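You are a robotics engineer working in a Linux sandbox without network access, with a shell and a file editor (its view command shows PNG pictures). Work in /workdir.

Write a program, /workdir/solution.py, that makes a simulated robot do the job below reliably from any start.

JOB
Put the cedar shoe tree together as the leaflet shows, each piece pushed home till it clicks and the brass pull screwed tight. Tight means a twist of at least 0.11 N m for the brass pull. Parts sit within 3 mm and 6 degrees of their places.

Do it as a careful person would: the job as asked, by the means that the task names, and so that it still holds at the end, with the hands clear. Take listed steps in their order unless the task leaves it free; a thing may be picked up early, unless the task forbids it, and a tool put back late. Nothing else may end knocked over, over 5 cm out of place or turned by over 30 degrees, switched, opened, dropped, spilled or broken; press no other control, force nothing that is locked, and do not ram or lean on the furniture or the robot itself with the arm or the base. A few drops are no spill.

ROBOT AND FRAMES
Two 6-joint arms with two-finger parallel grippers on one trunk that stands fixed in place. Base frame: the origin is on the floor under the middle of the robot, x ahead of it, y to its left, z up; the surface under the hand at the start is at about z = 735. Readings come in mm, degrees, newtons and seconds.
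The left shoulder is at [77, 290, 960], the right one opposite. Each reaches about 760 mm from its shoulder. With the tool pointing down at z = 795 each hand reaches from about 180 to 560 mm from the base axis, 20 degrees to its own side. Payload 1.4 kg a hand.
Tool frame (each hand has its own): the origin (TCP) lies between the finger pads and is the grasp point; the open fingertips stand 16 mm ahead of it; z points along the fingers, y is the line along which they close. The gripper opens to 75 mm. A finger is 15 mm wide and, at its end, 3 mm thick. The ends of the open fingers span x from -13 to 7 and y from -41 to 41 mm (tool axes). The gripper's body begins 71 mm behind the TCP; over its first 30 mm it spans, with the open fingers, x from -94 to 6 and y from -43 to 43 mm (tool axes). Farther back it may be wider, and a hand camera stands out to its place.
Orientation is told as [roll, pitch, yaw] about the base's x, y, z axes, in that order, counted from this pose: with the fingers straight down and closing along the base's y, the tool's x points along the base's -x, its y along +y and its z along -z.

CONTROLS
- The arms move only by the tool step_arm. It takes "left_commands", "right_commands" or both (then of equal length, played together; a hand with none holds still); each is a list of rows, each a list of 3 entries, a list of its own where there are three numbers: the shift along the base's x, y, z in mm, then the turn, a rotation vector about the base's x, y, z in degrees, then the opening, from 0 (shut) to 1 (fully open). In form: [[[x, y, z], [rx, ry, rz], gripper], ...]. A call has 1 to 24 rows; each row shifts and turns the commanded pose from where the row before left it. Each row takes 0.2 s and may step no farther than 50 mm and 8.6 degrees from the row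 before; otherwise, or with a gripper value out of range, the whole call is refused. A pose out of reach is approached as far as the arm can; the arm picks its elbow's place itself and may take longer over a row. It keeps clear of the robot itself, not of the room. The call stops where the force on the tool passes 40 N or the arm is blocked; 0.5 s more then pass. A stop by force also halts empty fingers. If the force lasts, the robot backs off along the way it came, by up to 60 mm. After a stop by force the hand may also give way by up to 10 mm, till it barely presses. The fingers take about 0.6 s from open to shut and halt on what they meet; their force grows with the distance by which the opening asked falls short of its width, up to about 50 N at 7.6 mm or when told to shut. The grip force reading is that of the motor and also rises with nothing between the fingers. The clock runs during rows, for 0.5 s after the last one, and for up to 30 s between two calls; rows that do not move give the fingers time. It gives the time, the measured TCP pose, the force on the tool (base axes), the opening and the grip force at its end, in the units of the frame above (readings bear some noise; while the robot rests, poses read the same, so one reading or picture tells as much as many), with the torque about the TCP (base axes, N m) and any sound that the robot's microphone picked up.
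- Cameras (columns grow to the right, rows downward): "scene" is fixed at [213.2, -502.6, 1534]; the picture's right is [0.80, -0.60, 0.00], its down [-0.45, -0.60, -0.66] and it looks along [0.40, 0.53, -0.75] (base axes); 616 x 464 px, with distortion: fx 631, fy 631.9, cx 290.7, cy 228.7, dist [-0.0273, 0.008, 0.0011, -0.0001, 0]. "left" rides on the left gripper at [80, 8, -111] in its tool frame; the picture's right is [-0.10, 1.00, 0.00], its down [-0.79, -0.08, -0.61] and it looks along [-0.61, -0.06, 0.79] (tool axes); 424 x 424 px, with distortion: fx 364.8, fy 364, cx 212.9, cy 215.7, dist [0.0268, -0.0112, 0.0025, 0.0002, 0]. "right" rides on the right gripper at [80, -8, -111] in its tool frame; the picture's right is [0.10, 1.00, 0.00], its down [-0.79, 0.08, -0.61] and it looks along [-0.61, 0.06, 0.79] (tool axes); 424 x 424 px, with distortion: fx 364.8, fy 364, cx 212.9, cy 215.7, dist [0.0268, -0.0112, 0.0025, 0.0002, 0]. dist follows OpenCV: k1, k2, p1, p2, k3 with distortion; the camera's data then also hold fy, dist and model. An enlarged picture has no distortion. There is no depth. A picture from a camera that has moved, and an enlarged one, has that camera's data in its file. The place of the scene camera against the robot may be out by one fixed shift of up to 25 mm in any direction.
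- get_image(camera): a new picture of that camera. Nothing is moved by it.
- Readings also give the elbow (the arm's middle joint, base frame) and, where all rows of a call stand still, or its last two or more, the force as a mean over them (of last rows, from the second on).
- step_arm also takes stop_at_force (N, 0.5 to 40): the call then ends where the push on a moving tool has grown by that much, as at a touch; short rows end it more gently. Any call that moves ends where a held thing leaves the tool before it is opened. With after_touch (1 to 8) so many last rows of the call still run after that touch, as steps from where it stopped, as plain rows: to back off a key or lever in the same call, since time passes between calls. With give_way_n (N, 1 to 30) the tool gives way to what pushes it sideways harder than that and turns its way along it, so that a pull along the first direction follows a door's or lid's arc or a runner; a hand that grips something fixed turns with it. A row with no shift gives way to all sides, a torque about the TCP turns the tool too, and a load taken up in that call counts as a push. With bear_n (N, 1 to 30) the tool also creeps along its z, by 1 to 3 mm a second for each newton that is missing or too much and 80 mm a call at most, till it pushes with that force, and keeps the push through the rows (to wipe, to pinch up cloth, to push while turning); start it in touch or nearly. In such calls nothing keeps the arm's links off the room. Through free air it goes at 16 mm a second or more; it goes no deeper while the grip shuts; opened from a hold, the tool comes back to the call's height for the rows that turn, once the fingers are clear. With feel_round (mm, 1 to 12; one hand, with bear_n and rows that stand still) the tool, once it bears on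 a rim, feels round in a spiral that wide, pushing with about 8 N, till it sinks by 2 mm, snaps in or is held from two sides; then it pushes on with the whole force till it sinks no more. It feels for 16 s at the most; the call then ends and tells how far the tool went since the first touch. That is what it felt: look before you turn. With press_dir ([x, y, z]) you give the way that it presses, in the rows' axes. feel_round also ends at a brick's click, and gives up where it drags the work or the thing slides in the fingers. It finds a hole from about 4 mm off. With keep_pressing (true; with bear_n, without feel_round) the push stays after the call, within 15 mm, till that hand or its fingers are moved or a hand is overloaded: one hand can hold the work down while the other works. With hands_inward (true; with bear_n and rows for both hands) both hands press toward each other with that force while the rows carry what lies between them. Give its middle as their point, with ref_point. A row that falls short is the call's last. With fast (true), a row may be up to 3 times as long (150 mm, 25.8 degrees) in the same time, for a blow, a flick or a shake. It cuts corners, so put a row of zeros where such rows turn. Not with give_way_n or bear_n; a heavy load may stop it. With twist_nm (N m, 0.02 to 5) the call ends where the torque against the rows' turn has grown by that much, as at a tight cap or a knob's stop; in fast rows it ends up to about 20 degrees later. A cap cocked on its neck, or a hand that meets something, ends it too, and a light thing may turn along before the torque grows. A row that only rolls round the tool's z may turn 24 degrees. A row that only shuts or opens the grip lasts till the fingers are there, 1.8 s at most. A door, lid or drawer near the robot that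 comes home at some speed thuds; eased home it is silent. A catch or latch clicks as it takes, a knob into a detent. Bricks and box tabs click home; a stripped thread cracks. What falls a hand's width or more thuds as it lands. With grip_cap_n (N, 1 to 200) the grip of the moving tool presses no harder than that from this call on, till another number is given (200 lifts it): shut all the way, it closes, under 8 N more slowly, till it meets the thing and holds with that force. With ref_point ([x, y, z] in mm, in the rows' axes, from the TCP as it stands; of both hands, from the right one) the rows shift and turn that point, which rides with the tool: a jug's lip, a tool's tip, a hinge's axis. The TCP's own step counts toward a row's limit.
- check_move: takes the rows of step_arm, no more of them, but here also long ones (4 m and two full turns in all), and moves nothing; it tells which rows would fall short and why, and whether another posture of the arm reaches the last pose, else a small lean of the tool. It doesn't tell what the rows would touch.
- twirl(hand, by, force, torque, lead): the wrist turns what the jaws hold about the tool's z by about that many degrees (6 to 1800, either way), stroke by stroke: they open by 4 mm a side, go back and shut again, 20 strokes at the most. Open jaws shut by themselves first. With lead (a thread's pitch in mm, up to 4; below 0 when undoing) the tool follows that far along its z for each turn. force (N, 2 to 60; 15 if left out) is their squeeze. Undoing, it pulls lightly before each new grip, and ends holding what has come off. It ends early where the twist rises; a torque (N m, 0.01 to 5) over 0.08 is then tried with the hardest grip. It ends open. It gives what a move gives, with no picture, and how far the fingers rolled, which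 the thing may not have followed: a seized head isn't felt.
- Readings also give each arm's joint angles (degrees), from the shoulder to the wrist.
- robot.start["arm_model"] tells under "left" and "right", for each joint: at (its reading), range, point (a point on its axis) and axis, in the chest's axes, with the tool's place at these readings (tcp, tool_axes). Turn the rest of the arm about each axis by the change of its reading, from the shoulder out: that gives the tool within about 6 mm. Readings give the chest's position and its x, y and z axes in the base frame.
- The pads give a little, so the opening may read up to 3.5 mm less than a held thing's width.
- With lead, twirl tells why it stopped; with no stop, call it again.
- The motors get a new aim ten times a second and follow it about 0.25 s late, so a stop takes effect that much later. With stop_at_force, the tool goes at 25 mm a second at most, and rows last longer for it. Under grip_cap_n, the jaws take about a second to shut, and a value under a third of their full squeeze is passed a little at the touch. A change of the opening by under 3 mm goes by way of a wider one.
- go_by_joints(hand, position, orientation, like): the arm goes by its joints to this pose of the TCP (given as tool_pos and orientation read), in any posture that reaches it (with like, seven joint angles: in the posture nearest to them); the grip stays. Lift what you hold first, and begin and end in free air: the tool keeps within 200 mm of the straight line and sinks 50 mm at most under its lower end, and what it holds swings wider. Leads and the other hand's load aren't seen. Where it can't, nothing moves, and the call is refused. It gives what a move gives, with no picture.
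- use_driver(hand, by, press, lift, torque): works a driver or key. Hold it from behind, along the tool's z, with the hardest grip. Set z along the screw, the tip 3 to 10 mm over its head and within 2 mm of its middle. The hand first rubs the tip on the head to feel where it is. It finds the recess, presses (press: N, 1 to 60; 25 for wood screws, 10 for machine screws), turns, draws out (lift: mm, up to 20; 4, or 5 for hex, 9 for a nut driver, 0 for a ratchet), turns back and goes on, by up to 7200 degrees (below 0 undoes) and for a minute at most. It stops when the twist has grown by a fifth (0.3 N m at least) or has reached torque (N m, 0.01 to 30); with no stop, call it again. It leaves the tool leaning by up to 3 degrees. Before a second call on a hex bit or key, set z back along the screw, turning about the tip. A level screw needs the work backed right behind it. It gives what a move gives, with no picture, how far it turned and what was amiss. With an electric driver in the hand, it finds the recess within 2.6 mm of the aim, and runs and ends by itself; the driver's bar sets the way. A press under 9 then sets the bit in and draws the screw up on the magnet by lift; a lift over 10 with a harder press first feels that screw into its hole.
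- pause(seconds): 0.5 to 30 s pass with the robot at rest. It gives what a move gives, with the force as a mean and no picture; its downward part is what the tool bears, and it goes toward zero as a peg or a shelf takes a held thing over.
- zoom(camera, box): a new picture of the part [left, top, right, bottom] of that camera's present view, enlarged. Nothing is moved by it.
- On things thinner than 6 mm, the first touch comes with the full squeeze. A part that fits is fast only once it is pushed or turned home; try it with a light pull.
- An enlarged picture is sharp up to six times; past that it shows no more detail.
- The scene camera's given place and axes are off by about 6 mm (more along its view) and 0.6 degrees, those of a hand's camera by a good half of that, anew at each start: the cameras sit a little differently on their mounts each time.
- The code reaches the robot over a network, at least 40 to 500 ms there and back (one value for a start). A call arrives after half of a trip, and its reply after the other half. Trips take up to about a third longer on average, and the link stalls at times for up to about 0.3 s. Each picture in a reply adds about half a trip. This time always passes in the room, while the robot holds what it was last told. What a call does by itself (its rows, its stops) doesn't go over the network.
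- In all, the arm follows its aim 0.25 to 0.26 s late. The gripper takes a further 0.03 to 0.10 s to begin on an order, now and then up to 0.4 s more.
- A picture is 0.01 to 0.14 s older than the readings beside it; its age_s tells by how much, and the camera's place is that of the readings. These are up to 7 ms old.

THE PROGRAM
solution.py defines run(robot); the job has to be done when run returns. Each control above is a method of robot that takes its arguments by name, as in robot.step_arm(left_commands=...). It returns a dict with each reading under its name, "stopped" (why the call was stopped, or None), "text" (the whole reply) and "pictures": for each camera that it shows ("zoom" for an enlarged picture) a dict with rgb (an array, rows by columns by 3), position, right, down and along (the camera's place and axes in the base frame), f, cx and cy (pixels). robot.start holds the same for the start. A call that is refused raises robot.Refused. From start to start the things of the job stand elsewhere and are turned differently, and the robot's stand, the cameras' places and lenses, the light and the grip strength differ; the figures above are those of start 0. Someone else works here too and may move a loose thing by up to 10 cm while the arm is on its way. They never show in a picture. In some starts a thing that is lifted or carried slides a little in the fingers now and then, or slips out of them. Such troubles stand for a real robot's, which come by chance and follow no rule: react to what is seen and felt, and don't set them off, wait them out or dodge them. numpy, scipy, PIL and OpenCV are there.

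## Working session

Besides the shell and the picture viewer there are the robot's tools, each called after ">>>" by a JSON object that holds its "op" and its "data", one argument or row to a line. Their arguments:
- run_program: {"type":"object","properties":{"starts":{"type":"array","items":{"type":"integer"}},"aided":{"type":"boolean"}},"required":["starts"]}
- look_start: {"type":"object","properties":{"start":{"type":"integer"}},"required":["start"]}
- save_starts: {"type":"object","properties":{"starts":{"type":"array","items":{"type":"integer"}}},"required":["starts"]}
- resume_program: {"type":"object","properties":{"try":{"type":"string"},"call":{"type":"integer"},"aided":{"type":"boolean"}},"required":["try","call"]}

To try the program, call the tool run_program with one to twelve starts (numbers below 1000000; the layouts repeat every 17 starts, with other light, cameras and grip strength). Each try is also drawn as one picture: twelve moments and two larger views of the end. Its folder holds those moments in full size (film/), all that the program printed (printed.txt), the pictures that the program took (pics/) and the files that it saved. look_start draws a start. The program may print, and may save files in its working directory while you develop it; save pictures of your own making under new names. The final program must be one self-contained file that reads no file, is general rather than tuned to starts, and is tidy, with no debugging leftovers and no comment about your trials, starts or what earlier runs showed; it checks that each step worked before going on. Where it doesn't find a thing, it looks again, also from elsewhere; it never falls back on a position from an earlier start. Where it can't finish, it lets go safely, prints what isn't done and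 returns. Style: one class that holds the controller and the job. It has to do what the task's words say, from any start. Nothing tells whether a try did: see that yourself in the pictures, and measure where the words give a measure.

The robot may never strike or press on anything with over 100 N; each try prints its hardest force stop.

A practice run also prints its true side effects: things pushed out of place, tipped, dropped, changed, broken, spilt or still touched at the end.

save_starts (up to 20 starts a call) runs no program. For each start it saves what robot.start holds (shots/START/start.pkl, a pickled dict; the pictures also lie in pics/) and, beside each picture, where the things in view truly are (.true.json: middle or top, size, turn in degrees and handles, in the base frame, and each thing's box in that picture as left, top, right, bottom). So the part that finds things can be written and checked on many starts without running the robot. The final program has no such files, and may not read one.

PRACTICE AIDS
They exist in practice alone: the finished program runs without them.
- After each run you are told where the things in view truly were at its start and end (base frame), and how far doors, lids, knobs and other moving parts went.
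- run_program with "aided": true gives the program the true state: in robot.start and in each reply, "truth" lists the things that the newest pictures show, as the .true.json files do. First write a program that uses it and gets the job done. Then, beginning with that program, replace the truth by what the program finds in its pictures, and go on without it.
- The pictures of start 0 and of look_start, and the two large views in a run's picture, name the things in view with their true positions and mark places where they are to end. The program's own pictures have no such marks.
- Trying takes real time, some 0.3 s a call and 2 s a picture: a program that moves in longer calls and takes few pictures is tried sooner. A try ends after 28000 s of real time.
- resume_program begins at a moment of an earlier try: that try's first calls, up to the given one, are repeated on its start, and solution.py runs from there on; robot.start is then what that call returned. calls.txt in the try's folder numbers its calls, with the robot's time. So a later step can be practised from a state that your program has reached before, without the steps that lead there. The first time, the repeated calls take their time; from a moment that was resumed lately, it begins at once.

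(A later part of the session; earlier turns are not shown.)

```bash
cd /workdir; cat src/00_head.py; cat src/02_helpers.py
```

```text
"""Puts the cedar shoe tree together: side wing, two tubes, heel block, brass pull.

The arms are soft and their readings are some degrees off, so every part is located by fitting
its outline in the hand cameras' pictures. One Kalman filter holds the parts' poses, the arms'
joint offsets and the cameras' mounts. Lengths are in mm, angles in degrees, forces in N.
"""
from functools import partial
from types import SimpleNamespace as Record

import cv2
import numpy as np
from scipy.ndimage import gaussian_filter1d, map_coordinates
from scipy.spatial import ConvexHull
from scipy.spatial.transform import Rotation

TABLE = 735.0
FULL_GAP = 75.0
DOWN = np.diag([-1.0, 1.0, -1.0, 1.0])
JOINTS = [0, 1, 3, 4, 5, 6]
STIFFNESS = np.array([80.0, 80.0, 80.0, 10.0, 10.0, 10.0])  # N m per radian
FRICTION = np.array([0.18, 0.35, 0.25, 0.2, 0.15, 0.2])  # lag of a moving joint

# A finger's sections in the tool frame: z, front x, back x, inner y, outer y.
FINGER = np.array([[16, 3.5, -3.3, 0, 2.5], [15.3, 6.4, -5.3, 0, 2.7], [0, 6.5, -18.7, 0, 4],
                   [-12, 6.3, -29.6, 0.9, 7.7], [-20, 6.9, -34.8, 0.9, 10.5],
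                   [-35, 6.8, -49.7, 1.7, 16.9], [-60, 7, -92, 1.5, 27]])
# Outermost points of a hand with its camera, and the front and top of the robot's shelf.
HAND = [[x, y, z] for x, y, z in ((-94, 45, -60), (-94, -45, -60), (8, 45, -100), (8, -45, -100),
                                  (-45, 35, -160), (-45, -35, -160), (100, 0, -120))]
SHELF = (185.0, 915.0)
# How far beyond its outline a solid of each kind is taken to hide edges.
MARGINS = {"wood": 1.2, "brass": 1.2, "dark": 0.7, "hole": 2.5}

# Spots on the table to look at, and where a hand hovers to see what it is about to grip.
LOOKOUTS = [("right", (490, -180)), ("left", (460, 80)), ("right", (480, -400)),
            ("right", (590, -50)), ("right", (650, -290)), ("left", (570, 150)),
            ("right", (370, -80)), ("left", (360, 60)), ("right", (350, -300)),
            ("left", (450, 260))]
HOVER = (25, 0, -95)
CARRY_HEIGHT = 75.0

# Where the parts belong in the toe's frame, and how deep a tube sits in a block.
WING_SEAT = (0, -0.8, 0)
TUBE_SEATS = [(-35.5, 1, 14), (-35.5, 1, 36)]
HEEL_SEAT = (-68.5, -2.2, 0)
PULL_SEAT = (-90.5, -2.2, 50)
SOCKET = 20.0
TIGHT = 0.24  # N m as read: the 0.11 asked for, plus the joints' friction and noise

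# How a part is gripped: fingertips' place in its frame, the hand's yaws and leans (the first is
# best), its largest roll, turns of the part that leave its shape alone, how far back the fingers
# clear it, their gap round it, its width, the squeeze.
TOE_GRIP = Record(tip=(37, 11.5, 6), yaws=(180, 174, 186), leans=(22, 16, 10), roll=24, turns=[0],
                  clearance=55, gap=75, width=51, force=40)
PAIR_GRIP = Record(tip=(5, -5, 6), yaws=[180], leans=(20, 14, 26), roll=4, turns=[0],
                   clearance=60, gap=75, width=68, force=40)
WING_GRIP = Record(tip=(36, -28.5, 5), yaws=(180, 174, 168, 162, 186, 192), leans=(20, 15, 10),
                   roll=20, turns=[0], clearance=55, gap=40, width=24, force=35)
TUBE_GRIP = Record(tip=(-8, 0, -8), yaws=(0, 6, -6), leans=(20, 16), roll=24, turns=(0, 180),
                   clearance=40, gap=30, width=8, force=45)
HEEL_GRIP = Record(tip=(-22, 0, 8), yaws=(0, 6, -6, 12, -12), leans=(16, 12, 8), roll=20,
                   turns=[0], clearance=60, gap=72, width=52, force=40)
FETCH_GRIP = Record(tip=(2, 0, 9), yaws=[0], leans=(30, 35), roll=0, turns=(0, 20, -20, 40, -40),
                    clearance=45, gap=46, width=24, force=35)
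SCREW_GRIP = Record(tip=(0, 0, 8), yaws=[0], leans=[0], roll=0, turns=(-30, -60, 0, -90),
                    clearance=45, gap=46, width=24, force=35)
# The parted fingertips, just above the toe's front, before they hold it down.
STEADY_GRIP = Record(tip=(90, 0, 31), yaws=(180, 170, 190), leans=(38, 34), roll=0, turns=[0],
                     clearance=50, gap=26)

# What a piece of work needs round a part: free areas (x from, x to, y from, y to) and hand poses
# within reach (arm, fingertips, yaw, lean).
WING_WORK = Record(areas=[(-25, 120, -74, 44)],
                   poses=[("right", (36, -52, 13), 180, 20), ("right", (42, -66, 5), 180, 20),
                          ("right", (5, -5, 6), 180, 20), ("right", (37, 11.5, 6), 180, 22)])
REAR_WORK = Record(areas=[(-10, 120, -46, 42), (-195, 0, -20, 20), (-175, -60, -44, 40)],
                   poses=[("right", (90, 0, 23), 180, 38), ("right", (5, -5, 6), 180, 20),
                          ("left", (-135, 1, 75), 0, 20), ("left", (-43, 1, 6), 0, 20),
                          ("left", (-135, -2, 8), 0, 16), ("left", (-90, -2, 58), 10, 0),
                          ("left", (-90, -2, 100), 60, 0), ("left", (-90, -2, 58), 110, 0)])
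HANDOVER = Record(areas=[(-35, 35, -35, 35)],
                  poses=[("right", (2, 0, 9), 20, 30), ("left", (0, 0, 8), -30, 0),
                         ("left", (-22, 12, 103), -30, 0)])
# The part of the tube rest that lies under one tube.
BED = [[x, y, 0] for x in range(-44, 45, 11) for y in (-17, 0, 17)]

# Corners of the wooden parts. Toe and wing share a frame: x runs from the rear face to the tip.
# The heel's x points out of its drilled face. All stand on z = 0.

Trouble = RuntimeError


def among(thing, things):
    return any(thing is other for other in things)


def frame(shift=(0, 0, 0), turn=(0, 0, 0)):
    """A pose from a position and a rotation vector."""
    pose = np.eye(4)
    pose[:3, :3] = cv2.Rodrigues(np.radians(np.asarray(turn, float)))[0]
    pose[:3, 3] = shift
    return pose


def inverse(pose):
    return np.linalg.inv(pose)


def rotvec(matrix):
    return Rotation.from_matrix(matrix[:3, :3]).as_rotvec(degrees=True)


def twist(start, end):
    """Shift and turn from one pose to another, in the first one's axes."""
    step = inverse(start) @ end
    return np.r_[step[:3, 3], rotvec(step)]


def stride(start, end):
    """Shift and turn from one pose to another, in the base's axes."""
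    return np.r_[end[:3, 3] - start[:3, 3], rotvec(end[:3, :3] @ start[:3, :3].T)]


def nudged(pose, step):
    return pose @ frame(step[:3], step[3:])


def shifted(pose, shift):
    return frame(shift) @ pose


def between(start, end, share):
    step = stride(start, end) * share
    pose = frame(turn=step[3:]) @ start
    pose[:3, 3] = start[:3, 3] + step[:3]
    return pose


def apply(pose, points):
    return np.asarray(points, float) @ pose[:3, :3].T + pose[:3, 3]


def heading(pose):
    return np.degrees(np.arctan2(pose[1, 0], pose[0, 0]))


def on_table(x, y, yaw, level=0.0):
    return frame((x, y, TABLE + level), (0, 0, yaw))


def hand_pose(tip, yaw, lean=0.0, roll=0.0):
    """The tool with its fingertips at tip, its body toward yaw, leaning to its camera's side."""
    return (frame(tip, (0, 0, yaw)) @ frame(turn=(roll, 0, 0)) @ frame(turn=(0, -lean, 0))
            @ DOWN @ frame((0, 0, -16)))


def piece(points, material, axis=(0, 0, 1)):
    """A convex solid with its corners, its bounding planes and, if it is round, its axis."""
    hull = ConvexHull(points)
    planes = np.unique(hull.equations.round(4), axis=0)
    return Record(points=np.asarray(points, float)[hull.vertices], planes=planes,
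                  material=material, axis=np.array(axis, float))


def carved(corners):
    return piece([[float(v) for v in c.split(",")] for c in corners.split()], "wood")


def turned(profile, pose=np.eye(4), material="brass"):
    """A round piece from (z, radius) pairs."""
    angles = np.radians(np.arange(0, 360, 15))
    rings = [np.c_[r * np.cos(angles), r * np.sin(angles), z + 0 * angles] for z, r in profile]
    return piece(apply(pose, np.vstack(rings)), material, pose[:3, 2])


def placed(part, pose):
    return piece(apply(pose, part.points), part.material, pose[:3, :3] @ part.axis)


def gripper_pieces(gap):
    """Both fingertips first, then the rest of the fingers and the body."""
    levels = [np.array([[x, y + gap / 2, z] for x in (front, back) for y in (inner, outer)])
              for z, front, back, inner, outer in FINGER]
    spans = [levels[:3]] + [levels[i:i + 2] for i in range(2, len(levels) - 1)]
    fingers = [piece(np.vstack(span) * [1, side, 1], "dark") for span in spans for side in (1, -1)]
    body = [[x, y, z] for x in (-94, 8) for y in (-80, 80) for z in (-100, -58)]
    return fingers + [piece(body, "dark")]


def forward(arm, q):
    """Tool pose and Jacobian (per degree) at these joint angles."""
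    pose, axes, points = np.eye(4), [], []
    for axis, point, angle in zip(arm.axes, arm.points, q - arm.zero):
        axes.append(pose[:3, :3] @ axis)
        points.append(apply(pose, point))
        joint = frame(turn=axis * angle)
        joint[:3, 3] = point - joint[:3, :3] @ point
        pose = pose @ joint
    pose = pose @ arm.zero_pose
    axes = np.array(axes)
    return pose, np.vstack([np.radians(np.cross(axes, pose[:3, 3] - points)).T, axes.T])


def joints_for(arm, goal, q, margin=0.0):
    """Joint angles near q that give this tool pose, and by how much they miss it."""
    weight = np.array([1, 1, 1, 4, 4, 4.0])
    for _ in range(40):
        pose, jacobian = forward(arm, q)
        miss = stride(pose, goal) * weight
        if np.abs(miss).max() < 0.01:
            break
        jacobian = jacobian * weight[:, None]
        step = np.linalg.solve(jacobian.T @ jacobian + 0.03 * np.eye(6), jacobian.T @ miss)
        step *= min(1.0, 20 / np.abs(step).max())
        q = np.clip(q + step, arm.limits[:, 0] + margin, arm.limits[:, 1] - margin)
    return q, np.linalg.norm(miss)


def camera_pose(picture):
    axes = np.transpose([picture["right"], picture["down"], picture["along"]])
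    return frame(picture["position"], rotvec(axes))


def project(view, points):
    return points[:, :2] / np.maximum(points[:, 2:], 1.0) * view.focal + view.centre


def sample(image, pixels):
    return map_coordinates(image, [pixels[..., 1], pixels[..., 0]], order=1, mode="nearest")


def colour_maps(view, rgb, table):
    """Per material: a signal that falls across its edge, where it is, and where it is not."""
    red, green, blue = (rgb * table[1] / table).transpose(2, 0, 1)
    r, g, b = ((cv2.GaussianBlur(rgb, (0, 0), 0.8) + 6) / table).transpose(2, 0, 1)
    ruddy, yellow = np.log(r / g), np.log(g / b)
    view.signal = {"wood": red - green, "brass": green - 0.4 * red - 0.9 * blue,
                   "dark": -0.5 * red, "hole": -0.5 * red}
    view.patch = {"wood": (ruddy > 0.22) & (yellow < 0.55), "brass": yellow > 0.48}
    view.inside = {"wood": view.patch["wood"], "brass": view.patch["brass"] | (b < 0.55),
                   "dark": (r < 0.55) & (ruddy < 0.2), "hole": r < 0.35}
    view.outside = {"wood": (ruddy < 0.12) & (yellow < 0.25), "dark": r > 0.55,
                    "brass": (yellow < 0.42) | (ruddy > 0.3), "hole": (ruddy > 0.22) & (r > 0.2)}
    view.murky = (g < 0.36) & (ruddy < 0.15) & (yellow < 0.25)


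def outline(view, part, pose, spacing):
    """Points along a convex piece's outline (camera frame), with outward picture normals."""
    corners = apply(pose, part.points)
    corners = corners[corners[:, 2] > 12]
    if len(corners) < 4:
        return np.zeros((0, 3)), np.zeros((0, 2))
    pixels = project(view, corners)
    ring = cv2.convexHull(pixels.astype(np.float32), returnPoints=False)[:, 0]
    after = np.roll(ring, -1)
    sides = pixels[after] - pixels[ring]
    lengths = np.linalg.norm(sides, axis=1) + 1e-9
    ends = np.r_[0, np.cumsum(lengths)]
    along = np.arange(spacing / 2, ends[-1], spacing)
    side = np.searchsorted(ends, along) - 1
    share = ((along - ends[side]) / lengths[side])[:, None]
    first, second = corners[ring[side]], corners[after[side]]
    near, far = (1 - share) / first[:, 2:], share / second[:, 2:]
    normals = sides[side][:, ::-1] * [1, -1] / lengths[side, None]
    return (first * near + second * far) / (near + far), normals


def covered(points, material, solids):
    """Which outline points lie behind a solid, or before a hole or their own material."""
    hidden = np.zeros(len(points), bool)
    for kind, planes in solids:
        slope = points @ planes[:, :3].T
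        cut = -planes[:, 3] / np.where(np.abs(slope) < 1e-9, 1e-9, slope)
        enter = np.where(slope < 0, cut, 0).max(1)
        leave = np.where(slope > 0, cut, np.inf).min(1)
        hidden |= (enter < leave) & ((enter < 1) | (kind in (material, "hole")))
    return hidden


def solid(part, pose, margin):
    planes = part.planes @ inverse(pose)
    planes[:, 3] -= margin
    return part.material, planes


def glancing_rim(part, rays, outward):
    """Width of the rim in which polished brass mirrors its background and so seems to end."""
    slant = 1 - (rays @ part.axis) ** 2 / (rays ** 2).sum(1) + 1e-6
    sideways = np.clip(1 - (outward @ part.axis) ** 2 / slant, 0, 1)
    return 0.11 * (part.material == "brass") * sideways / np.maximum(slant, 0.15)


def find_edges(view, pixels, normals, material, reach):
    """Distance along each normal to the material's edge, and whether there is one."""
    steps = np.arange(-reach - 3, reach + 3.01, 0.5)
    track = pixels[:, None] + normals[:, None] * steps[None, :, None]
    fall = -gaussian_filter1d(sample(view.signal[material], track), 1.6, axis=1, order=1)
    column, row = np.clip(track.round().astype(int), 0, view.size - 1).transpose(2, 0, 1)
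    inside, outside = view.inside[material][row, column], view.outside[material][row, column]
    fitting = (inside[:, :-12] | inside[:, 2:-10]) & (outside[:, 12:] | outside[:, 10:-2])
    score = fall[:, 6:-6] * fitting * np.exp(-0.5 * (steps[6:-6] / reach) ** 2)
    best, index = score.argmax(1) + 6, np.arange(len(pixels))
    before, peak, after = fall[index, best - 1], fall[index, best], fall[index, best + 1]
    fine = np.clip(0.5 * (before - after) / np.minimum(before - 2 * peak + after, -1e-9), -1, 1)
    return steps[best] + 0.5 * fine, score.max(1) > 0.5
```

```bash
cd /workdir; cat src/03_core.py
```

```text
class ShoeTreeJob:
    """The controller (sensing, seeing, moving) and the steps of the job."""

    def __init__(self, robot):
        self.robot = robot
        self.left, self.right = self.arms = [self.make_arm("left", 0), self.make_arm("right", 12)]
        along_x = frame(turn=(0, 90, 0))
        tube = [turned([(-53.5, 2.8), (-51.3, 4.5), (51.3, 4.5), (53.5, 2.8)], along_x)]
        pull = [turned([(12, 7.7), (16, 12.3), (24.3, 12.3), (27.3, 8.5), (28.7, 3)]),
                turned([(0, 7.7), (12, 7.7)])]
        stud = turned([(50, 3), (60.5, 3), (62, 1.8)], frame((-22, 0, 0)))
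        self.things = []
        self.toe = self.make_thing("toe block", [carved(TOE_CORNERS)], TOE_GRIP)
        self.toe.holes = [turned([(-0.2, 4.8), (0, 4.8)], frame((0, y, z + 0.6)) @ along_x, "hole")
                          for _, y, z in TUBE_SEATS]
        self.wing = self.make_thing("side wing", [carved(WING_CORNERS)], WING_GRIP)
        self.heel = self.make_thing("heel block", [carved(HEEL_CORNERS), stud], HEEL_GRIP)
        self.tubes = [self.make_thing(name, tube, TUBE_GRIP, 18.0, 3, range(-180, 0, 6))
                      for name in ("first tube", "second tube")]
        self.pull = self.make_thing("brass pull", pull, SCREW_GRIP, 0.0, 5, [0])
        self.beds = {}
        arm_spread = [1.5, 2, 2, 2.5, 2.5, 2.5, 4, 3, 5, 0.3, 0.3, 0.3]
        self.cov = np.diag(np.r_[arm_spread, arm_spread, np.zeros(6 * len(self.things))] ** 2)
        self.clicks = 0
        self.sense(robot.start)
        for arm in self.arms:
            arm.command, arm.opening = arm.read, min(1.0, arm.gap / FULL_GAP)
            arm.camera = inverse(arm.read) @ camera_pose(robot.start["pictures"][arm.name])

    def make_arm(self, name, slot):
        start = self.robot.start
        model = start["arm_model"][name]
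        chest = np.eye(4)
        chest[:3, :3], chest[:3, 3] = np.transpose(start["chest axes"]), start["chest position"]
        axes = np.array(model["axis"])[JOINTS] @ chest[:3, :3].T
        tool = Rotation.from_matrix(chest[:3, :3] @ np.transpose(model["tool_axes"]))
        return Record(name=name, slot=slot, zero=np.array(model["at"])[JOINTS],
                      limits=np.array(model["range"])[JOINTS],
                      axes=axes / np.linalg.norm(axes, axis=1)[:, None],
                      points=apply(chest, np.array(model["point"])[JOINTS]),
                      zero_pose=frame(apply(chest, model["tcp"]), tool.as_rotvec(degrees=True)),
                      offsets=np.zeros(6), mount=np.zeros(6), sag=np.zeros(6), way=np.zeros(6),
                      q=None, table_colour=None, calibrated=False)

    def make_thing(self, name, pieces, grip, level=0.0, spin=None, yaws=range(0, 360, 12)):
        """level: height of its frame when lying; spin: the turn that its outline doesn't show."""
        thing = Record(name=name, pieces=pieces, grip=grip, level=level, spin=spin, yaws=yaws,
                       pose=None, holder=None, askew=False, seen=None, holes=[],
                       slot=24 + 6 * len(self.things), middle=pieces[0].points.mean(0))
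        self.things.append(thing)
        return thing

    # ---- What is known: readings and the filter

    def sense(self, reply):
        """Takes in a reply's readings."""
        for arm in self.arms:
            turn = Rotation.from_euler("xyz", reply[arm.name + "_orientation"], degrees=True)
            pose = frame(reply[arm.name + "_tool_pos"], turn.as_rotvec(degrees=True)) @ DOWN
            self.note_pose(arm, pose, np.array(reply[arm.name + "_joint angles"])[JOINTS])
            arm.gap, arm.twist = reply[arm.name + "_finger_gap"], reply[arm.name + "_ft_torque"][2]
        self.clicks += "snap" in reply["text"] or "click" in reply["text"]
        return reply

    def note_pose(self, arm, pose, angles):
        """Notes a tool's pose as read. The joint offsets grow less sure as the arm moves."""
        q = joints_for(arm, pose, angles, -5.0)[0]
        if arm.q is not None:
            moved, index = np.abs(q - arm.q), arm.slot + np.arange(6)
            self.cov[index, index] += (0.002 * moved + 0.0008 * moved.mean()
                                       + 0.01 * np.minimum(moved, 1.0))
        arm.read, arm.q = pose, q

    def tool(self, arm, change=None):
        """The true pose of an arm's tool."""
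        extra = 0 if change is None else change[arm.slot:arm.slot + 6]
        return forward(arm, arm.q + arm.offsets + extra)[0]

    def where(self, thing, change=None):
        """The true pose of a thing in the base frame."""
        pose = thing.pose if change is None else nudged(thing.pose, change[thing.slot:][:6])
        return self.tool(thing.holder, change) @ pose if thing.holder else pose

    def camera(self, view, change=None):
        arm = view.arm
        mount = arm.mount + (0 if change is None else change[arm.slot + 6:arm.slot + 12])
        return self.tool(arm, change) @ shifted(arm.camera, mount[:3]) @ frame(turn=mount[3:])

    def seen_from(self, view, thing, change=None):
        """A thing's pose in the camera's frame; None stands for the camera's own gripper."""
        pose = self.where(thing, change) if thing else self.tool(view.arm, change)
        return inverse(self.camera(view, change)) @ pose

    def sensitivity(self, view, thing, change):
        """How that pose changes with the filter's state."""
        slots = set(range(view.arm.slot, view.arm.slot + 12))
        if thing:
            slots |= set(range(thing.slot, thing.slot + 6))
            if thing.holder:
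                slots |= set(range(thing.holder.slot, thing.holder.slot + 6))
        pose, jacobian = self.seen_from(view, thing, change), np.zeros((6, len(change)))
        for slot in slots:
            probe = change.copy()
            probe[slot] += 0.01
            jacobian[:, slot] = twist(pose, self.seen_from(view, thing, probe)) / 0.01
        return pose, jacobian

    def absorb(self, view, thing, fit):
        """Updates the filter with a fitted outline."""
        change = np.zeros(len(self.cov))
        for _ in range(3):
            pose, jacobian = self.sensitivity(view, thing, change)
            spread = jacobian @ self.cov @ jacobian.T + 0.12 ** 2 * np.eye(6)
            gain = self.cov @ jacobian.T @ np.linalg.inv(np.eye(6) + fit.weight @ spread)
            change = gain @ (fit.pull - fit.weight @ (twist(fit.pose, pose) - jacobian @ change))
        self.cov -= gain @ fit.weight @ jacobian @ self.cov
        self.cov = (self.cov + self.cov.T) / 2
        for arm in self.arms:
            arm.offsets = arm.offsets + change[arm.slot:arm.slot + 6]
            arm.mount = arm.mount + change[arm.slot + 6:arm.slot + 12]
        for other in self.things:
            if other.pose is not None:
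                other.pose = nudged(other.pose, change[other.slot:other.slot + 6])

    def doubt(self, thing, shift, turn, afresh=False):
        """Allows that a thing has moved: along the table, or between the fingers."""
        block = slice(thing.slot, thing.slot + 6)
        if afresh:
            self.cov[block, :] = self.cov[:, block] = 0
        if thing.holder:
            to_thing = np.kron(np.eye(2), thing.pose[:3, :3].T)
            to_thing[:3, 3:] = np.radians(np.cross(thing.pose[:3, :3].T, thing.pose[:3, 3])) * -1
            spread = to_thing * [shift, shift / 3, shift, turn / 2, turn, turn / 2]
        else:
            rise, tilt = thing.askew * np.minimum([shift, turn], 5.0)
            spread = np.diag([shift, shift, rise, tilt, tilt, turn])
        if thing.spin:
            spread[thing.spin] = 0
        self.cov[block, block] += spread @ spread.T

    def lay(self, thing, pose, shift=3.0, turn=3.0):
        """Notes that a thing lies on the table at about this pose."""
        yaw = heading(pose) if len(thing.yaws) > 1 else 0.0
        thing.holder, thing.pose = None, on_table(pose[0, 3], pose[1, 3], yaw, thing.level)
        self.doubt(thing, shift, turn, afresh=True)

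    # ---- Seeing

    def picture(self, arm):
        picture = self.robot.get_image(camera=arm.name)["pictures"][arm.name]
        self.note_pose(arm, camera_pose(picture) @ inverse(arm.camera), arm.q)
        rgb = picture["rgb"].astype(np.float32)
        view = Record(arm=arm, size=np.array(rgb.shape[1::-1]),
                      focal=np.array([picture["f"], picture.get("fy", picture["f"])]),
                      centre=np.array([picture["cx"], picture["cy"]]))
        lens = np.c_[np.r_[np.diag(view.focal), [[0, 0]]], np.r_[view.centre, 1]]
        grid = cv2.initUndistortRectifyMap(lens, np.array(picture.get("dist", np.zeros(5))), None,
                                           lens, rgb.shape[1::-1], cv2.CV_32FC1)
        rgb = cv2.remap(rgb, *grid, cv2.INTER_CUBIC, borderMode=cv2.BORDER_REPLICATE).clip(0)
        if arm.table_colour is None:
            arm.table_colour = np.median(rgb[20:170, 60:-60].reshape(-1, 3), axis=0) + 6
        colour_maps(view, rgb, arm.table_colour)
        view.grippers = {hand.name: gripper_pieces(hand.gap) for hand in self.arms}
        return view

    def solids(self, view, apart_from):
        """All that may hide a thing, as (piece, pose in the camera's frame)."""
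        back, found = inverse(self.camera(view)), []
        for thing in self.things:
            if thing is not apart_from and thing.pose is not None:
                found += [(part, back @ self.where(thing)) for part in thing.pieces + thing.holes]
        for hand in self.arms:
            if apart_from or hand is not view.arm:
                pose = back @ self.tool(hand)
                found += [(part, pose) for part in view.grippers[hand.name]]
        return found

    def measure(self, view, pieces, pose, reach, others):
        """Edge offsets (mm) along the visible outline, and how a change of pose moves them."""
        rows, whole = [], 0
        for part in pieces:
            scale = max(apply(pose, part.points)[:, 2].mean(), 60) / view.focal[0]
            points, normals = outline(view, part, pose, max(2.0, 1.2 / scale))
            pixels = project(view, points)
            whole += len(points)
            keep = ((pixels > 5) & (pixels < view.size - 6)).all(1)
            siblings = [solid(other, pose, 0.3) for other in pieces if other is not part]
            keep[keep] = ~covered(points[keep], part.material, others + siblings)
            if not keep.any():
                continue
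            points, normals, pixels = points[keep], normals[keep], pixels[keep]
            offsets, found = find_edges(view, pixels, normals, part.material,
                                        np.ceil(max(1.5, reach / scale)))
            column, row = (pixels + 2.5 * normals).round().astype(int).T
            scales = points[:, 2] / view.focal[0]
            outward = np.c_[normals, -(normals * points[:, :2]).sum(1) / points[:, 2]]
            outward = outward @ pose[:3, :3]
            lever = np.radians(np.cross(apply(inverse(pose), points), outward))
            sector = np.floor(np.arctan2(normals[:, 1], normals[:, 0]) * 4 / np.pi)
            offsets = offsets * scales + glancing_rim(part, points @ pose[:3, :3], outward)
            table = np.c_[outward, lever, scales, offsets, found, sector]
            rows.append(table[found | ~view.murky[row, column]])
        rows = np.vstack(rows) if rows else np.zeros((0, 10))
        return rows[:, :7], rows[:, 7], rows[:, 8] > 0, rows[:, 9], whole

    def fit(self, view, thing, pieces, start, spread, reach):
        """Fits an outline from a guessed pose; quality is the share of it that lies on edges."""
        others = [solid(part, pose, MARGINS[part.material])
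                  for part, pose in self.solids(view, thing)]
        prior = np.zeros((7, 7))
        prior[:6, :6], prior[6, 6] = np.linalg.inv(spread + 0.12 ** 2 * np.eye(6)), 1 / 0.3 ** 2
        state, reaches = np.zeros(7), [reach]
        while reaches[-1] > 0.8:
            reaches.append(reaches[-1] * 0.75)
        for reach in reaches + reaches[-1:] * 2:
            pose = nudged(start, state[:6])
            slopes, offsets, found, sectors, whole = self.measure(view, pieces, pose, reach, others)
            if found.sum() < 12:
                return Record(quality=0.0, shown=len(found) / max(whole, 1), count=len(found))
            pixel = slopes[:, 6]
            error = offsets - pixel * state[6]
            noise = np.hypot(np.hypot(0.25, 0.5 * pixel), 0.4 * reach)
            weights = found / noise ** 2 / (1 + (2 * error / noise) ** 2)
            normal = slopes.T @ (slopes * weights[:, None])
            state += np.linalg.solve(normal + prior, slopes.T @ (weights * error) - prior @ state)
        pull = slopes.T @ (weights * offsets)
        lump = normal[:6, 6] / (normal[6, 6] + prior[6, 6])
        close = found & (np.abs(error) < np.maximum(0.45, 0.8 * pixel))
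        _, sector, crowd = np.unique(sectors, return_inverse=True, return_counts=True)
        quality = np.average(close, weights=1 / np.maximum(crowd[sector], 4))
        strain = state @ prior @ state
        return Record(pose=pose, weight=normal[:6, :6] - np.outer(lump, normal[6, :6]),
                      pull=pull[:6] - lump * pull[6], shown=len(found) / whole, count=len(found),
                      quality=quality - 0.01 * max(0.0, strain - 20))

    def expect(self, view, thing):
        """Where a thing should show in the camera's frame, and the covariance of that."""
        pose, jacobian = self.sensitivity(view, thing, np.zeros(len(self.cov)))
        return pose, jacobian @ self.cov @ jacobian.T

    def track(self, view, thing, pieces, needed=True):
        """Looks for pieces where they are expected. True: seen; False: not there; None: hidden."""
        settled, best = self.cov, None
        for shift, turn, penalty in [(0.15, 0.15, 0.0), (4.0, 6.0, 0.06)][:1 + needed]:
            self.cov = settled.copy()
            if thing:
                self.doubt(thing, shift, turn)
            pose, spread = self.expect(view, thing)
            sigma = np.sqrt(np.abs(np.diag(spread)))
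            reach = np.clip(2 * (sigma[:3].max() + 0.8 * sigma[3:].max()), 2.0, 10.0)
            fit = self.fit(view, thing, pieces, pose, spread, reach)
            fit.cov, fit.quality = self.cov, fit.quality - penalty
            fit.hidden = fit.count < (40 if not needed else 14 if fit.shown > 0.2 else 30)
            if not best or (fit.quality > best.quality and not fit.hidden):
                best = fit
            if best.hidden or best.quality > 0.85:
                break
        if best.hidden or best.quality < (0.6 if needed else 0.8):
            self.cov = settled
            return None if best.hidden else False
        self.cov = best.cov
        self.absorb(view, thing, best)
        return True

    def guesses(self, view, thing):
        """Poses on the table at which a thing's shape covers patches of its colour, best first."""
        material, camera = thing.pieces[0].material, self.camera(view)
        mask = cv2.morphologyEx(view.patch[material].astype(np.uint8), cv2.MORPH_CLOSE,
                                np.ones((3, 3)))
        evidence = 2 * mask.astype(np.float32) - 1
        for part, pose in self.solids(view, thing):
            corners = apply(pose, part.points)
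            if (corners[:, 2] > 12).all():
                hull = cv2.convexHull(project(view, corners).astype(np.int32))
                cv2.fillConvexPoly(evidence, hull, 0)
            elif part.material == "dark":
                evidence[view.murky] = 0

        def under(pixel, yaw):
            ray = camera[:3, :3] @ np.r_[(pixel - view.centre) / view.focal, 1]
            drop = camera[2, 3] - TABLE - thing.level - thing.middle[2]
            spot = camera[:3, 3] + ray * drop / max(-ray[2], 0.1)
            return frame(spot, (0, 0, yaw)) @ frame(-thing.middle)

        pad, found = 150, []
        padded = cv2.copyMakeBorder(evidence, pad, pad, pad, pad, cv2.BORDER_CONSTANT, value=0)
        _, _, boxes, middles = cv2.connectedComponentsWithStats((evidence > 0).astype(np.uint8))
        for (x, y, width, height, area), middle in zip(boxes[1:], middles[1:]):
            for yaw in thing.yaws if area > 60 else []:
                pose = inverse(camera) @ under(middle, yaw)
                shapes = [project(view, apply(pose, part.points)) - middle
                          for part in thing.pieces[:2] if part.material == material]
                half = int(np.abs(np.vstack(shapes)).max()) + 5
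                if half > pad or pose[2, 3] > 750:
                    continue
                stamp = np.zeros((2 * half + 1, 2 * half + 1), np.float32)
                for shape in shapes:
                    hull = cv2.convexHull((8 * (shape + half)).astype(np.int32))
                    cv2.fillConvexPoly(stamp, hull, 1, shift=3)
                if area < 0.25 * stamp.sum():
                    continue
                rim = cv2.dilate(stamp, np.ones((7, 7))) - stamp
                window = padded[y + pad - half:y + height + pad + half,
                                x + pad - half:x + width + pad + half]
                scores = cv2.matchTemplate(window, stamp / stamp.sum() - rim / rim.sum(),
                                           cv2.TM_CCORR)
                _, score, _, peak = cv2.minMaxLoc(scores)
                found.append((score, under(np.add(peak, (x, y)), yaw)))
        found.sort(key=lambda guess: -guess[0])
        chosen = []
        for score, pose in found:
            gaps = [twist(pose @ frame(thing.middle), other @ frame(thing.middle))
                    for other in chosen]
            if score > 0.8 and all(np.hypot(*gap[:2]) > 15 or abs(gap[5]) > 15 for gap in gaps):
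                chosen.append(pose)
        return chosen[:8]

    def slips(self, thing):
        """Poses to which a held thing may have slid down or swung round in the fingers."""
        down = -self.tool(thing.holder)[2, :3] * [1, 0, 1]
        return [frame(down * drop, (0, swing, 0)) @ thing.pose
                for drop in (0, 10, 20) for swing in (0, -15, 15, -30, 30)]

    def detect(self, view, thing):
        """Looks for a thing anywhere in this picture: on the table, or between the fingers."""
        known, settled, fits = thing.pose, self.cov.copy(), []
        for pose in self.slips(thing) if thing.holder else self.guesses(view, thing):
            thing.pose = pose
            self.doubt(thing, 6.0, 8.0, afresh=True)
            fit = self.fit(view, thing, thing.pieces, *self.expect(view, thing), 5.0)
            if fit.quality > 0.75 and (fit.count > 25 if thing.holder else fit.shown > 0.55):
                fit.guess = pose
                fits.append(fit)
        thing.pose, self.cov = known, settled
        if known is not None:
            pose, spread = self.expect(view, thing)
            for fit in fits:
                gap = twist(pose, fit.pose)
                blend = np.eye(6) + (spread + np.eye(6)) @ fit.weight
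                fit.strain = gap @ fit.weight @ np.linalg.solve(blend, gap)
            likely = [fit for fit in fits if fit.strain < 25]
            if likely:
                self.absorb(view, thing, min(likely, key=lambda fit: fit.strain - 50 * fit.quality))
                return True
        if fits:
            best = max(fits, key=lambda fit: fit.quality)
            thing.pose = best.guess
            self.doubt(thing, 8.0 if thing.holder else 50.0, 15.0, afresh=True)
            self.absorb(view, thing, best)
        return bool(fits)
```

```bash
cd /workdir; cat src/04_move.py src/05_job.py
```

```text
    def look(self, arm, *wanted):
        """Takes a picture and follows all parts in it. True if the wanted ones are seen."""
        view = self.picture(arm)
        if not arm.calibrated and arm.gap > FULL_GAP - 2:
            arm.calibrated = bool(self.track(view, None, view.grippers[arm.name][:4]))
        for thing in sorted(self.things, key=lambda thing: thing.holder is not arm):
            needed = among(thing, wanted)
            seen = False if thing.pose is None else self.track(view, thing, thing.pieces, needed)
            if seen is None and thing.holes and inverse(self.seen_from(view, thing))[0, 3] < -60:
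                seen = self.track(view, thing, thing.holes, needed)
            if seen is False and (needed or (thing.pose is not None and not thing.holder)):
                seen = self.detect(view, thing)
            if seen and thing.level > 10 and not thing.holder:
                self.beds[thing.name] = apply(thing.pose, BED)
            thing.seen = seen
        return all(thing.seen for thing in wanted)

    def see(self, arm, *wanted):
        """Makes sure, with a second picture if need be, that these things are in sight."""
        if not (self.look(arm, *wanted) or self.look(arm, *wanted)):
            missing = next(thing for thing in wanted if not thing.seen)
            raise Trouble(f"the {missing.name} is not where it should be")

    # ---- Moving

    def drive(self, arm, path, **options):
        """Sends an arm through commanded poses. Gives the reason if it was stopped."""
        rows = []
        for pose in path:
            start, step = arm.command, stride(arm.command, pose)
            count = 1 + int(max(np.linalg.norm(step[:3]) / 49, np.linalg.norm(step[3:]) / 8.4))
            for share in np.arange(1, count + 1) / count:
                step = stride(arm.command, between(start, pose, share))
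                shift, turn = step[:3].round(1), step[3:].round(2)
                rows.append([shift.tolist(), turn.tolist(), arm.opening])
                spot = arm.command[:3, 3] + shift
                arm.command = frame(turn=turn) @ arm.command
                arm.command[:3, 3] = spot
        for first in range(0, len(rows), 24):
            commands = {arm.name + "_commands": rows[first:first + 24]}
            stopped = self.sense(self.robot.step_arm(**commands, **options))["stopped"]
            if stopped:
                arm.command = arm.read
                return stopped
        return None

    def commands(self, arm, poses, loads=None):
        """Commands that take the tool through true poses, allowing for friction and for loads."""
        q, path = arm.q + arm.offsets, []
        for index, pose in enumerate(poses):
            before, q = q, joints_for(arm, pose, q)[0]
            arm.way = np.clip((q - before) / 0.04, -1, 1)
            arm.aim = q - arm.offsets + arm.sag + FRICTION * arm.way
            if loads is not None:
                force, point = loads[index]
                wrench = np.r_[np.degrees(force), np.cross(point - pose[:3, 3], force)] / 1000
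                arm.aim = arm.aim + np.degrees(forward(arm, q)[1].T @ wrench / STIFFNESS)
            path.append(forward(arm, arm.aim)[0])
        return path

    def move(self, arm, *goals, speed=40.0, corrections=0, free=True):
        """Moves in straight lines through true poses; speed is in mm a row."""
        start = before = self.tool(arm)
        poses = []
        for goal in goals:
            step = stride(start, goal)
            length = max(np.linalg.norm(step[:3]), 6 * np.linalg.norm(step[3:]))
            if length < 0.01:
                continue
            shares = list(np.linspace(0, 1, 2 + int(length / speed))[1:])
            poses += [between(start, goal, share) for share in shares]
            before, start = poses[-2] if len(poses) > 1 else start, goal
        if np.linalg.norm(stride(before, goals[-1])[:3]) > 12:
            poses.insert(-1, between(before, goals[-1], 0.75))
        path = self.commands(arm, poses or [start])
        stopped = self.drive(arm, path + path[-1:] * 2)
        if stopped:
            raise Trouble(stopped)
        miss = stride(self.tool(arm), goals[-1])
        if free and np.linalg.norm(miss[:3]) < 12:
            lag = np.clip(arm.aim - arm.q - FRICTION * arm.way, -2.5, 2.5)
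            arm.sag = arm.sag + 0.5 * np.abs(arm.way) * (lag - arm.sag)
        if corrections and (np.linalg.norm(miss[:3]) > 1.0 or np.linalg.norm(miss[3:]) > 0.5):
            return self.move(arm, goals[-1], corrections=corrections - 1)
        return np.linalg.norm(miss[:3])

    def travel(self, arm, goal, height=100.0, **options):
        """Moves to a pose with the tool this high over the table, turning as the wrist allows."""
        start, level = self.tool(arm), TABLE + height
        if np.linalg.norm(stride(start, goal)[:2]) < 25 and np.abs(stride(start, goal)[3:]).max() < 30:
            return self.move(arm, goal, **options)
        first, last = [shifted(pose, (0, 0, max(0.0, level - pose[2, 3]))) for pose in (start, goal)]
        q_first, q_last = joints_for(arm, first, arm.q)[0], self.posture(arm, last)[0]
        route = []
        for share in np.linspace(0, 1, 2 + int(np.abs(q_last - q_first).max() / 30)):
            pose = forward(arm, q_first + share * (q_last - q_first))[0]
            pose[:3, 3] = between(first, last, share)[:3, 3]
            route.append(pose)
        return self.move(arm, *route[:-1], last, goal, **options)

    def set_gap(self, arm, gap, rows=1, **options):
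        arm.opening = float(np.clip(gap / FULL_GAP, 0, 1))
        self.drive(arm, [arm.command] * rows, **options)

    def posture(self, arm, pose, margin=0.0):
        """The joint angles for a pose, with the elbow up, and by how much they miss it."""
        toward = pose[:2, 3] - arm.points[0, :2]
        bearing = np.degrees(np.arctan2(toward[1], toward[0]))
        roll = (heading(pose @ DOWN) - bearing + 180) % 360 - 180
        signs = np.sign([arm.axes[0, 2], -arm.axes[5] @ arm.zero_pose[:3, 2]])
        seed = np.array([signs[0] * bearing, 40, 110, 30, 90, signs[1] * np.clip(roll, -100, 100)])
        return joints_for(arm, pose, seed, margin)

    def reachable(self, arm, pose):
        """Whether the arm reaches a pose with room to spare, clear of the robot's shelf."""
        hand = apply(pose, HAND)
        if ((hand[:, 0] < SHELF[0]) & (hand[:, 2] < SHELF[1])).any():
            return False
        return self.posture(arm, pose, np.array([6, 6, 22, 6, 6, 6]))[1] < 0.5

    # ---- Finding and handling parts

    def lookout(self, arm, spot, height=340.0):
        """A pose from which the arm's camera sees a spot on the table above the fingertips."""
        toward = np.subtract(spot, arm.points[0, :2])
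        bearing = np.degrees(np.arctan2(toward[1], toward[0]))
        back = max(np.linalg.norm(toward) - 190, 130)
        lean = np.degrees(np.arctan2(back, height)) - 24
        over = frame((*spot, TABLE + height), (0, 0, bearing))
        return over @ frame((-back, 0, 0), (0, -lean, 0)) @ DOWN @ frame((-80, 0, 111))

    def park(self, arm):
        goal = hand_pose((300, np.sign(arm.points[0, 1]) * 300, TABLE + 190), 0, 5)
        if np.linalg.norm(stride(self.tool(arm), goal)) > 30:
            self.travel(arm, goal, height=170)

    def survey(self, wanted):
        """Looks over the table, from one place after another, till these things are found."""
        for name, spot in LOOKOUTS:
            arm, other = self.arms if name == "left" else self.arms[::-1]
            found = all(thing.pose is not None for thing in wanted)
            if (found and arm.calibrated) or any(thing.holder is arm for thing in self.things):
                continue
            if abs(other.read[1, 3]) < 200:
                self.park(other)
            arm.opening = 1.0
            self.travel(arm, self.lookout(arm, spot), height=170)
            self.look(arm, *wanted)
        for thing in wanted:
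            if thing.pose is None:
                raise Trouble(f"the {thing.name} is not to be found")

    def plan_grasp(self, arm, thing, grip):
        """The reachable grasp nearest to the wanted one, or None: a turn of the thing's frame,
        the tool's pose in the thing's frame, and that pose squared up in the turned frame."""
        options = [(lean, roll, yaw, turn) for lean in grip.leans for yaw in grip.yaws
                   for roll in range(-grip.roll, grip.roll + 1, 4) for turn in grip.turns]
        options.sort(key=lambda o: abs(o[0] - grip.leans[0]) + 1.5 * abs(o[1])
                     + abs(o[2] - grip.yaws[0]) + abs(o[3] - grip.turns[0]) / 12)
        floor = TABLE + 0.5 - self.where(thing)[2, 3]
        tip = (*grip.tip[:2], max(grip.tip[2], floor))
        for lean, roll, yaw, turn in options:
            turn, grasp = frame(turn=(0, 0, turn)), hand_pose(tip, yaw, lean, roll)
            pose = self.where(thing) @ turn @ grasp
            if self.reachable(arm, pose) and self.reachable(arm, pose @ frame(HOVER)):
                return Record(turn=turn, pose=turn @ grasp,
                              square=hand_pose(tip, grip.yaws[0], lean))
        return None

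    def close_in(self, arm, thing, grip):
        """Finds a thing and brings the open fingers round it, following it if it is moved."""
        for _ in range(5):
            if thing.pose is None:
                self.survey([thing])
            other = self.left if arm is self.right else self.right
            if not any(part.holder is other for part in self.things):
                self.park(other)
            grasp, planned = self.plan_grasp(arm, thing, grip), self.where(thing)
            if grasp is None:
                raise Trouble(f"the {thing.name} is out of reach")
            arm.opening = 1.0
            for back in HOVER, (0, 0, -grip.clearance):
                self.travel(arm, self.where(thing) @ grasp.pose @ frame(back))
                if not self.look(arm, thing):
                    thing.pose = None
                    break
                moved = twist(planned, self.where(thing))
                if np.linalg.norm(moved[:3]) > 30 or abs(moved[5]) > 10:
                    break
            else:
                arm.opening = grip.gap / FULL_GAP
                goal = self.where(thing) @ grasp.pose
                self.move(arm, goal @ frame((0, 0, 5 - grip.clearance)))
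                self.move(arm, goal, speed=15, corrections=2)
                return grasp
        raise Trouble(f"the {thing.name} could not be kept in sight")

    def pick(self, arm, thing, grip=None):
        """Grips a thing and sees how it sits in the fingers."""
        grip = grip or thing.grip
        grasp = self.close_in(arm, thing, grip)
        lying = self.where(thing)
        self.set_gap(arm, 0, grip_cap_n=grip.force)
        if abs(arm.gap - grip.width) < 5:
            miss = twist(lying @ grasp.turn @ grasp.square, self.tool(arm)) * [1, 0, 1, 0, 1, 0]
            thing.holder, thing.pose = arm, inverse(nudged(grasp.square, miss))
            self.doubt(thing, 1.0, 1.5, afresh=True)
            if self.look(arm, thing) or self.look(arm, thing):
                return
        self.lay(thing, lying, 10.0, 10.0)
        self.withdraw(arm, grip.gap)
        raise Trouble(f"the {thing.name} could not be gripped")

    def bring(self, thing, pose, **options):
        """Moves a held thing straight to a pose."""
        self.move(thing.holder, pose @ inverse(thing.pose), **options)

    def carry(self, thing, pose):
        """Lifts a held thing over all others and carries it above a pose, keeping to the robot's
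        side of the table; then sees whether it has slid in the fingers."""
        start, level = self.where(thing), max(TABLE + CARRY_HEIGHT, pose[2, 3] + 25)
        first, last = [shifted(end, (0, 0, level - end[2, 3])) for end in (start, pose)]
        corner = between(first, last, 0.5)
        corner[:2, 3] = (last[0, 3], first[1, 3]) if last[0, 3] < first[0, 3] else corner[:2, 3]
        route = [stop @ inverse(thing.pose) for stop in (first, corner, last)]
        self.move(thing.holder, *route, speed=30)
        self.see(thing.holder, thing)

    def put_down(self, thing, pose):
        arm = thing.holder
        self.carry(thing, pose)
        self.bring(thing, shifted(pose, (0, 0, 10)), speed=20)
        self.see(arm, thing)
        self.bring(thing, shifted(pose, (0, 0, -2)), speed=5, free=False)
        self.lay(thing, self.where(thing))
        self.withdraw(arm, arm.gap + 16)
        self.see(arm, thing)

    def withdraw(self, arm, gap):
        """Opens the fingers, draws them back along their length and opens them wide."""
        self.set_gap(arm, gap, rows=2)
        self.move(arm, self.tool(arm) @ frame((0, 0, -60)), speed=15)
        arm.opening = 1.0
        self.move(arm, self.tool(arm) @ frame((25, 0, -35)))

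    # ---- Room to work

    def obstacles(self, *apart_from):
        """Points on all that is known to stand on the table."""
        points = list(self.beds.values()) + [np.full((1, 3), 1e4)]
        for thing in self.things:
            if thing.pose is not None and not thing.holder and not among(thing, apart_from):
                for part in thing.pieces:
                    middle = part.points.mean(0)
                    points += [apply(thing.pose, middle + (part.points[::2] - middle) * share)
                               for share in (1.0, 0.6, 0.2)]
        return np.vstack(points)

    def room(self, pose, works, points):
        """How far the areas that these works need round a pose stay from the points."""
        x, y, _ = apply(inverse(pose), points).T
        return min(np.maximum(np.maximum(x0 - x, x - x1), np.maximum(y0 - y, y - y1)).min()
                   for work in works for x0, x1, y0, y1 in work.areas)

    def within_reach(self, pose, works):
        return all(self.reachable(getattr(self, name), pose @ hand_pose(tip, yaw, lean))
                   for work in works for name, tip, yaw, lean in work.poses)

    def find_site(self, thing, works, best, swings=(0,)):
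        """The free place for these works nearest to the best x, y and heading, or None."""
        points, sites = self.obstacles(thing), []
        for x in range(240, 490, 8):
            for y in range(-280, 61, 20):
                for swing in swings:
                    pose = on_table(x, y, best[2] + swing, thing.level)
                    room = self.room(pose, works, points)
                    cost = 0.2 * abs(x - best[0]) + 0.06 * abs(y - best[1]) + 0.3 * abs(swing)
                    if room > 10:
                        sites.append((cost - min(room, 25), pose))
        sites.sort(key=lambda site: site[0])
        return next((pose for cost, pose in sites
                     if cost < 15 and self.within_reach(pose, works)), None)

    def staged(self, part, work):
        """Whether the toe lies where there is room and reach to fit this part."""
        toe = self.where(self.toe)
        return (self.room(toe, [work], self.obstacles(self.toe, part)) > 0
                and self.within_reach(toe, [work]))

    def stage(self, part, work):
        """Moves the toe, if need be, to a place for this work; best to one for all that follows."""
        if self.staged(part, work):
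            return
        self.pick(self.right, self.toe)
        for works in [work, REAR_WORK], [work]:
            site = self.find_site(self.toe, works, (304, -80, -90), (0, -8, 8, -16, 16))
            if site is not None:
                return self.put_down(self.toe, site)
        raise Trouble("there is no room to work")
```

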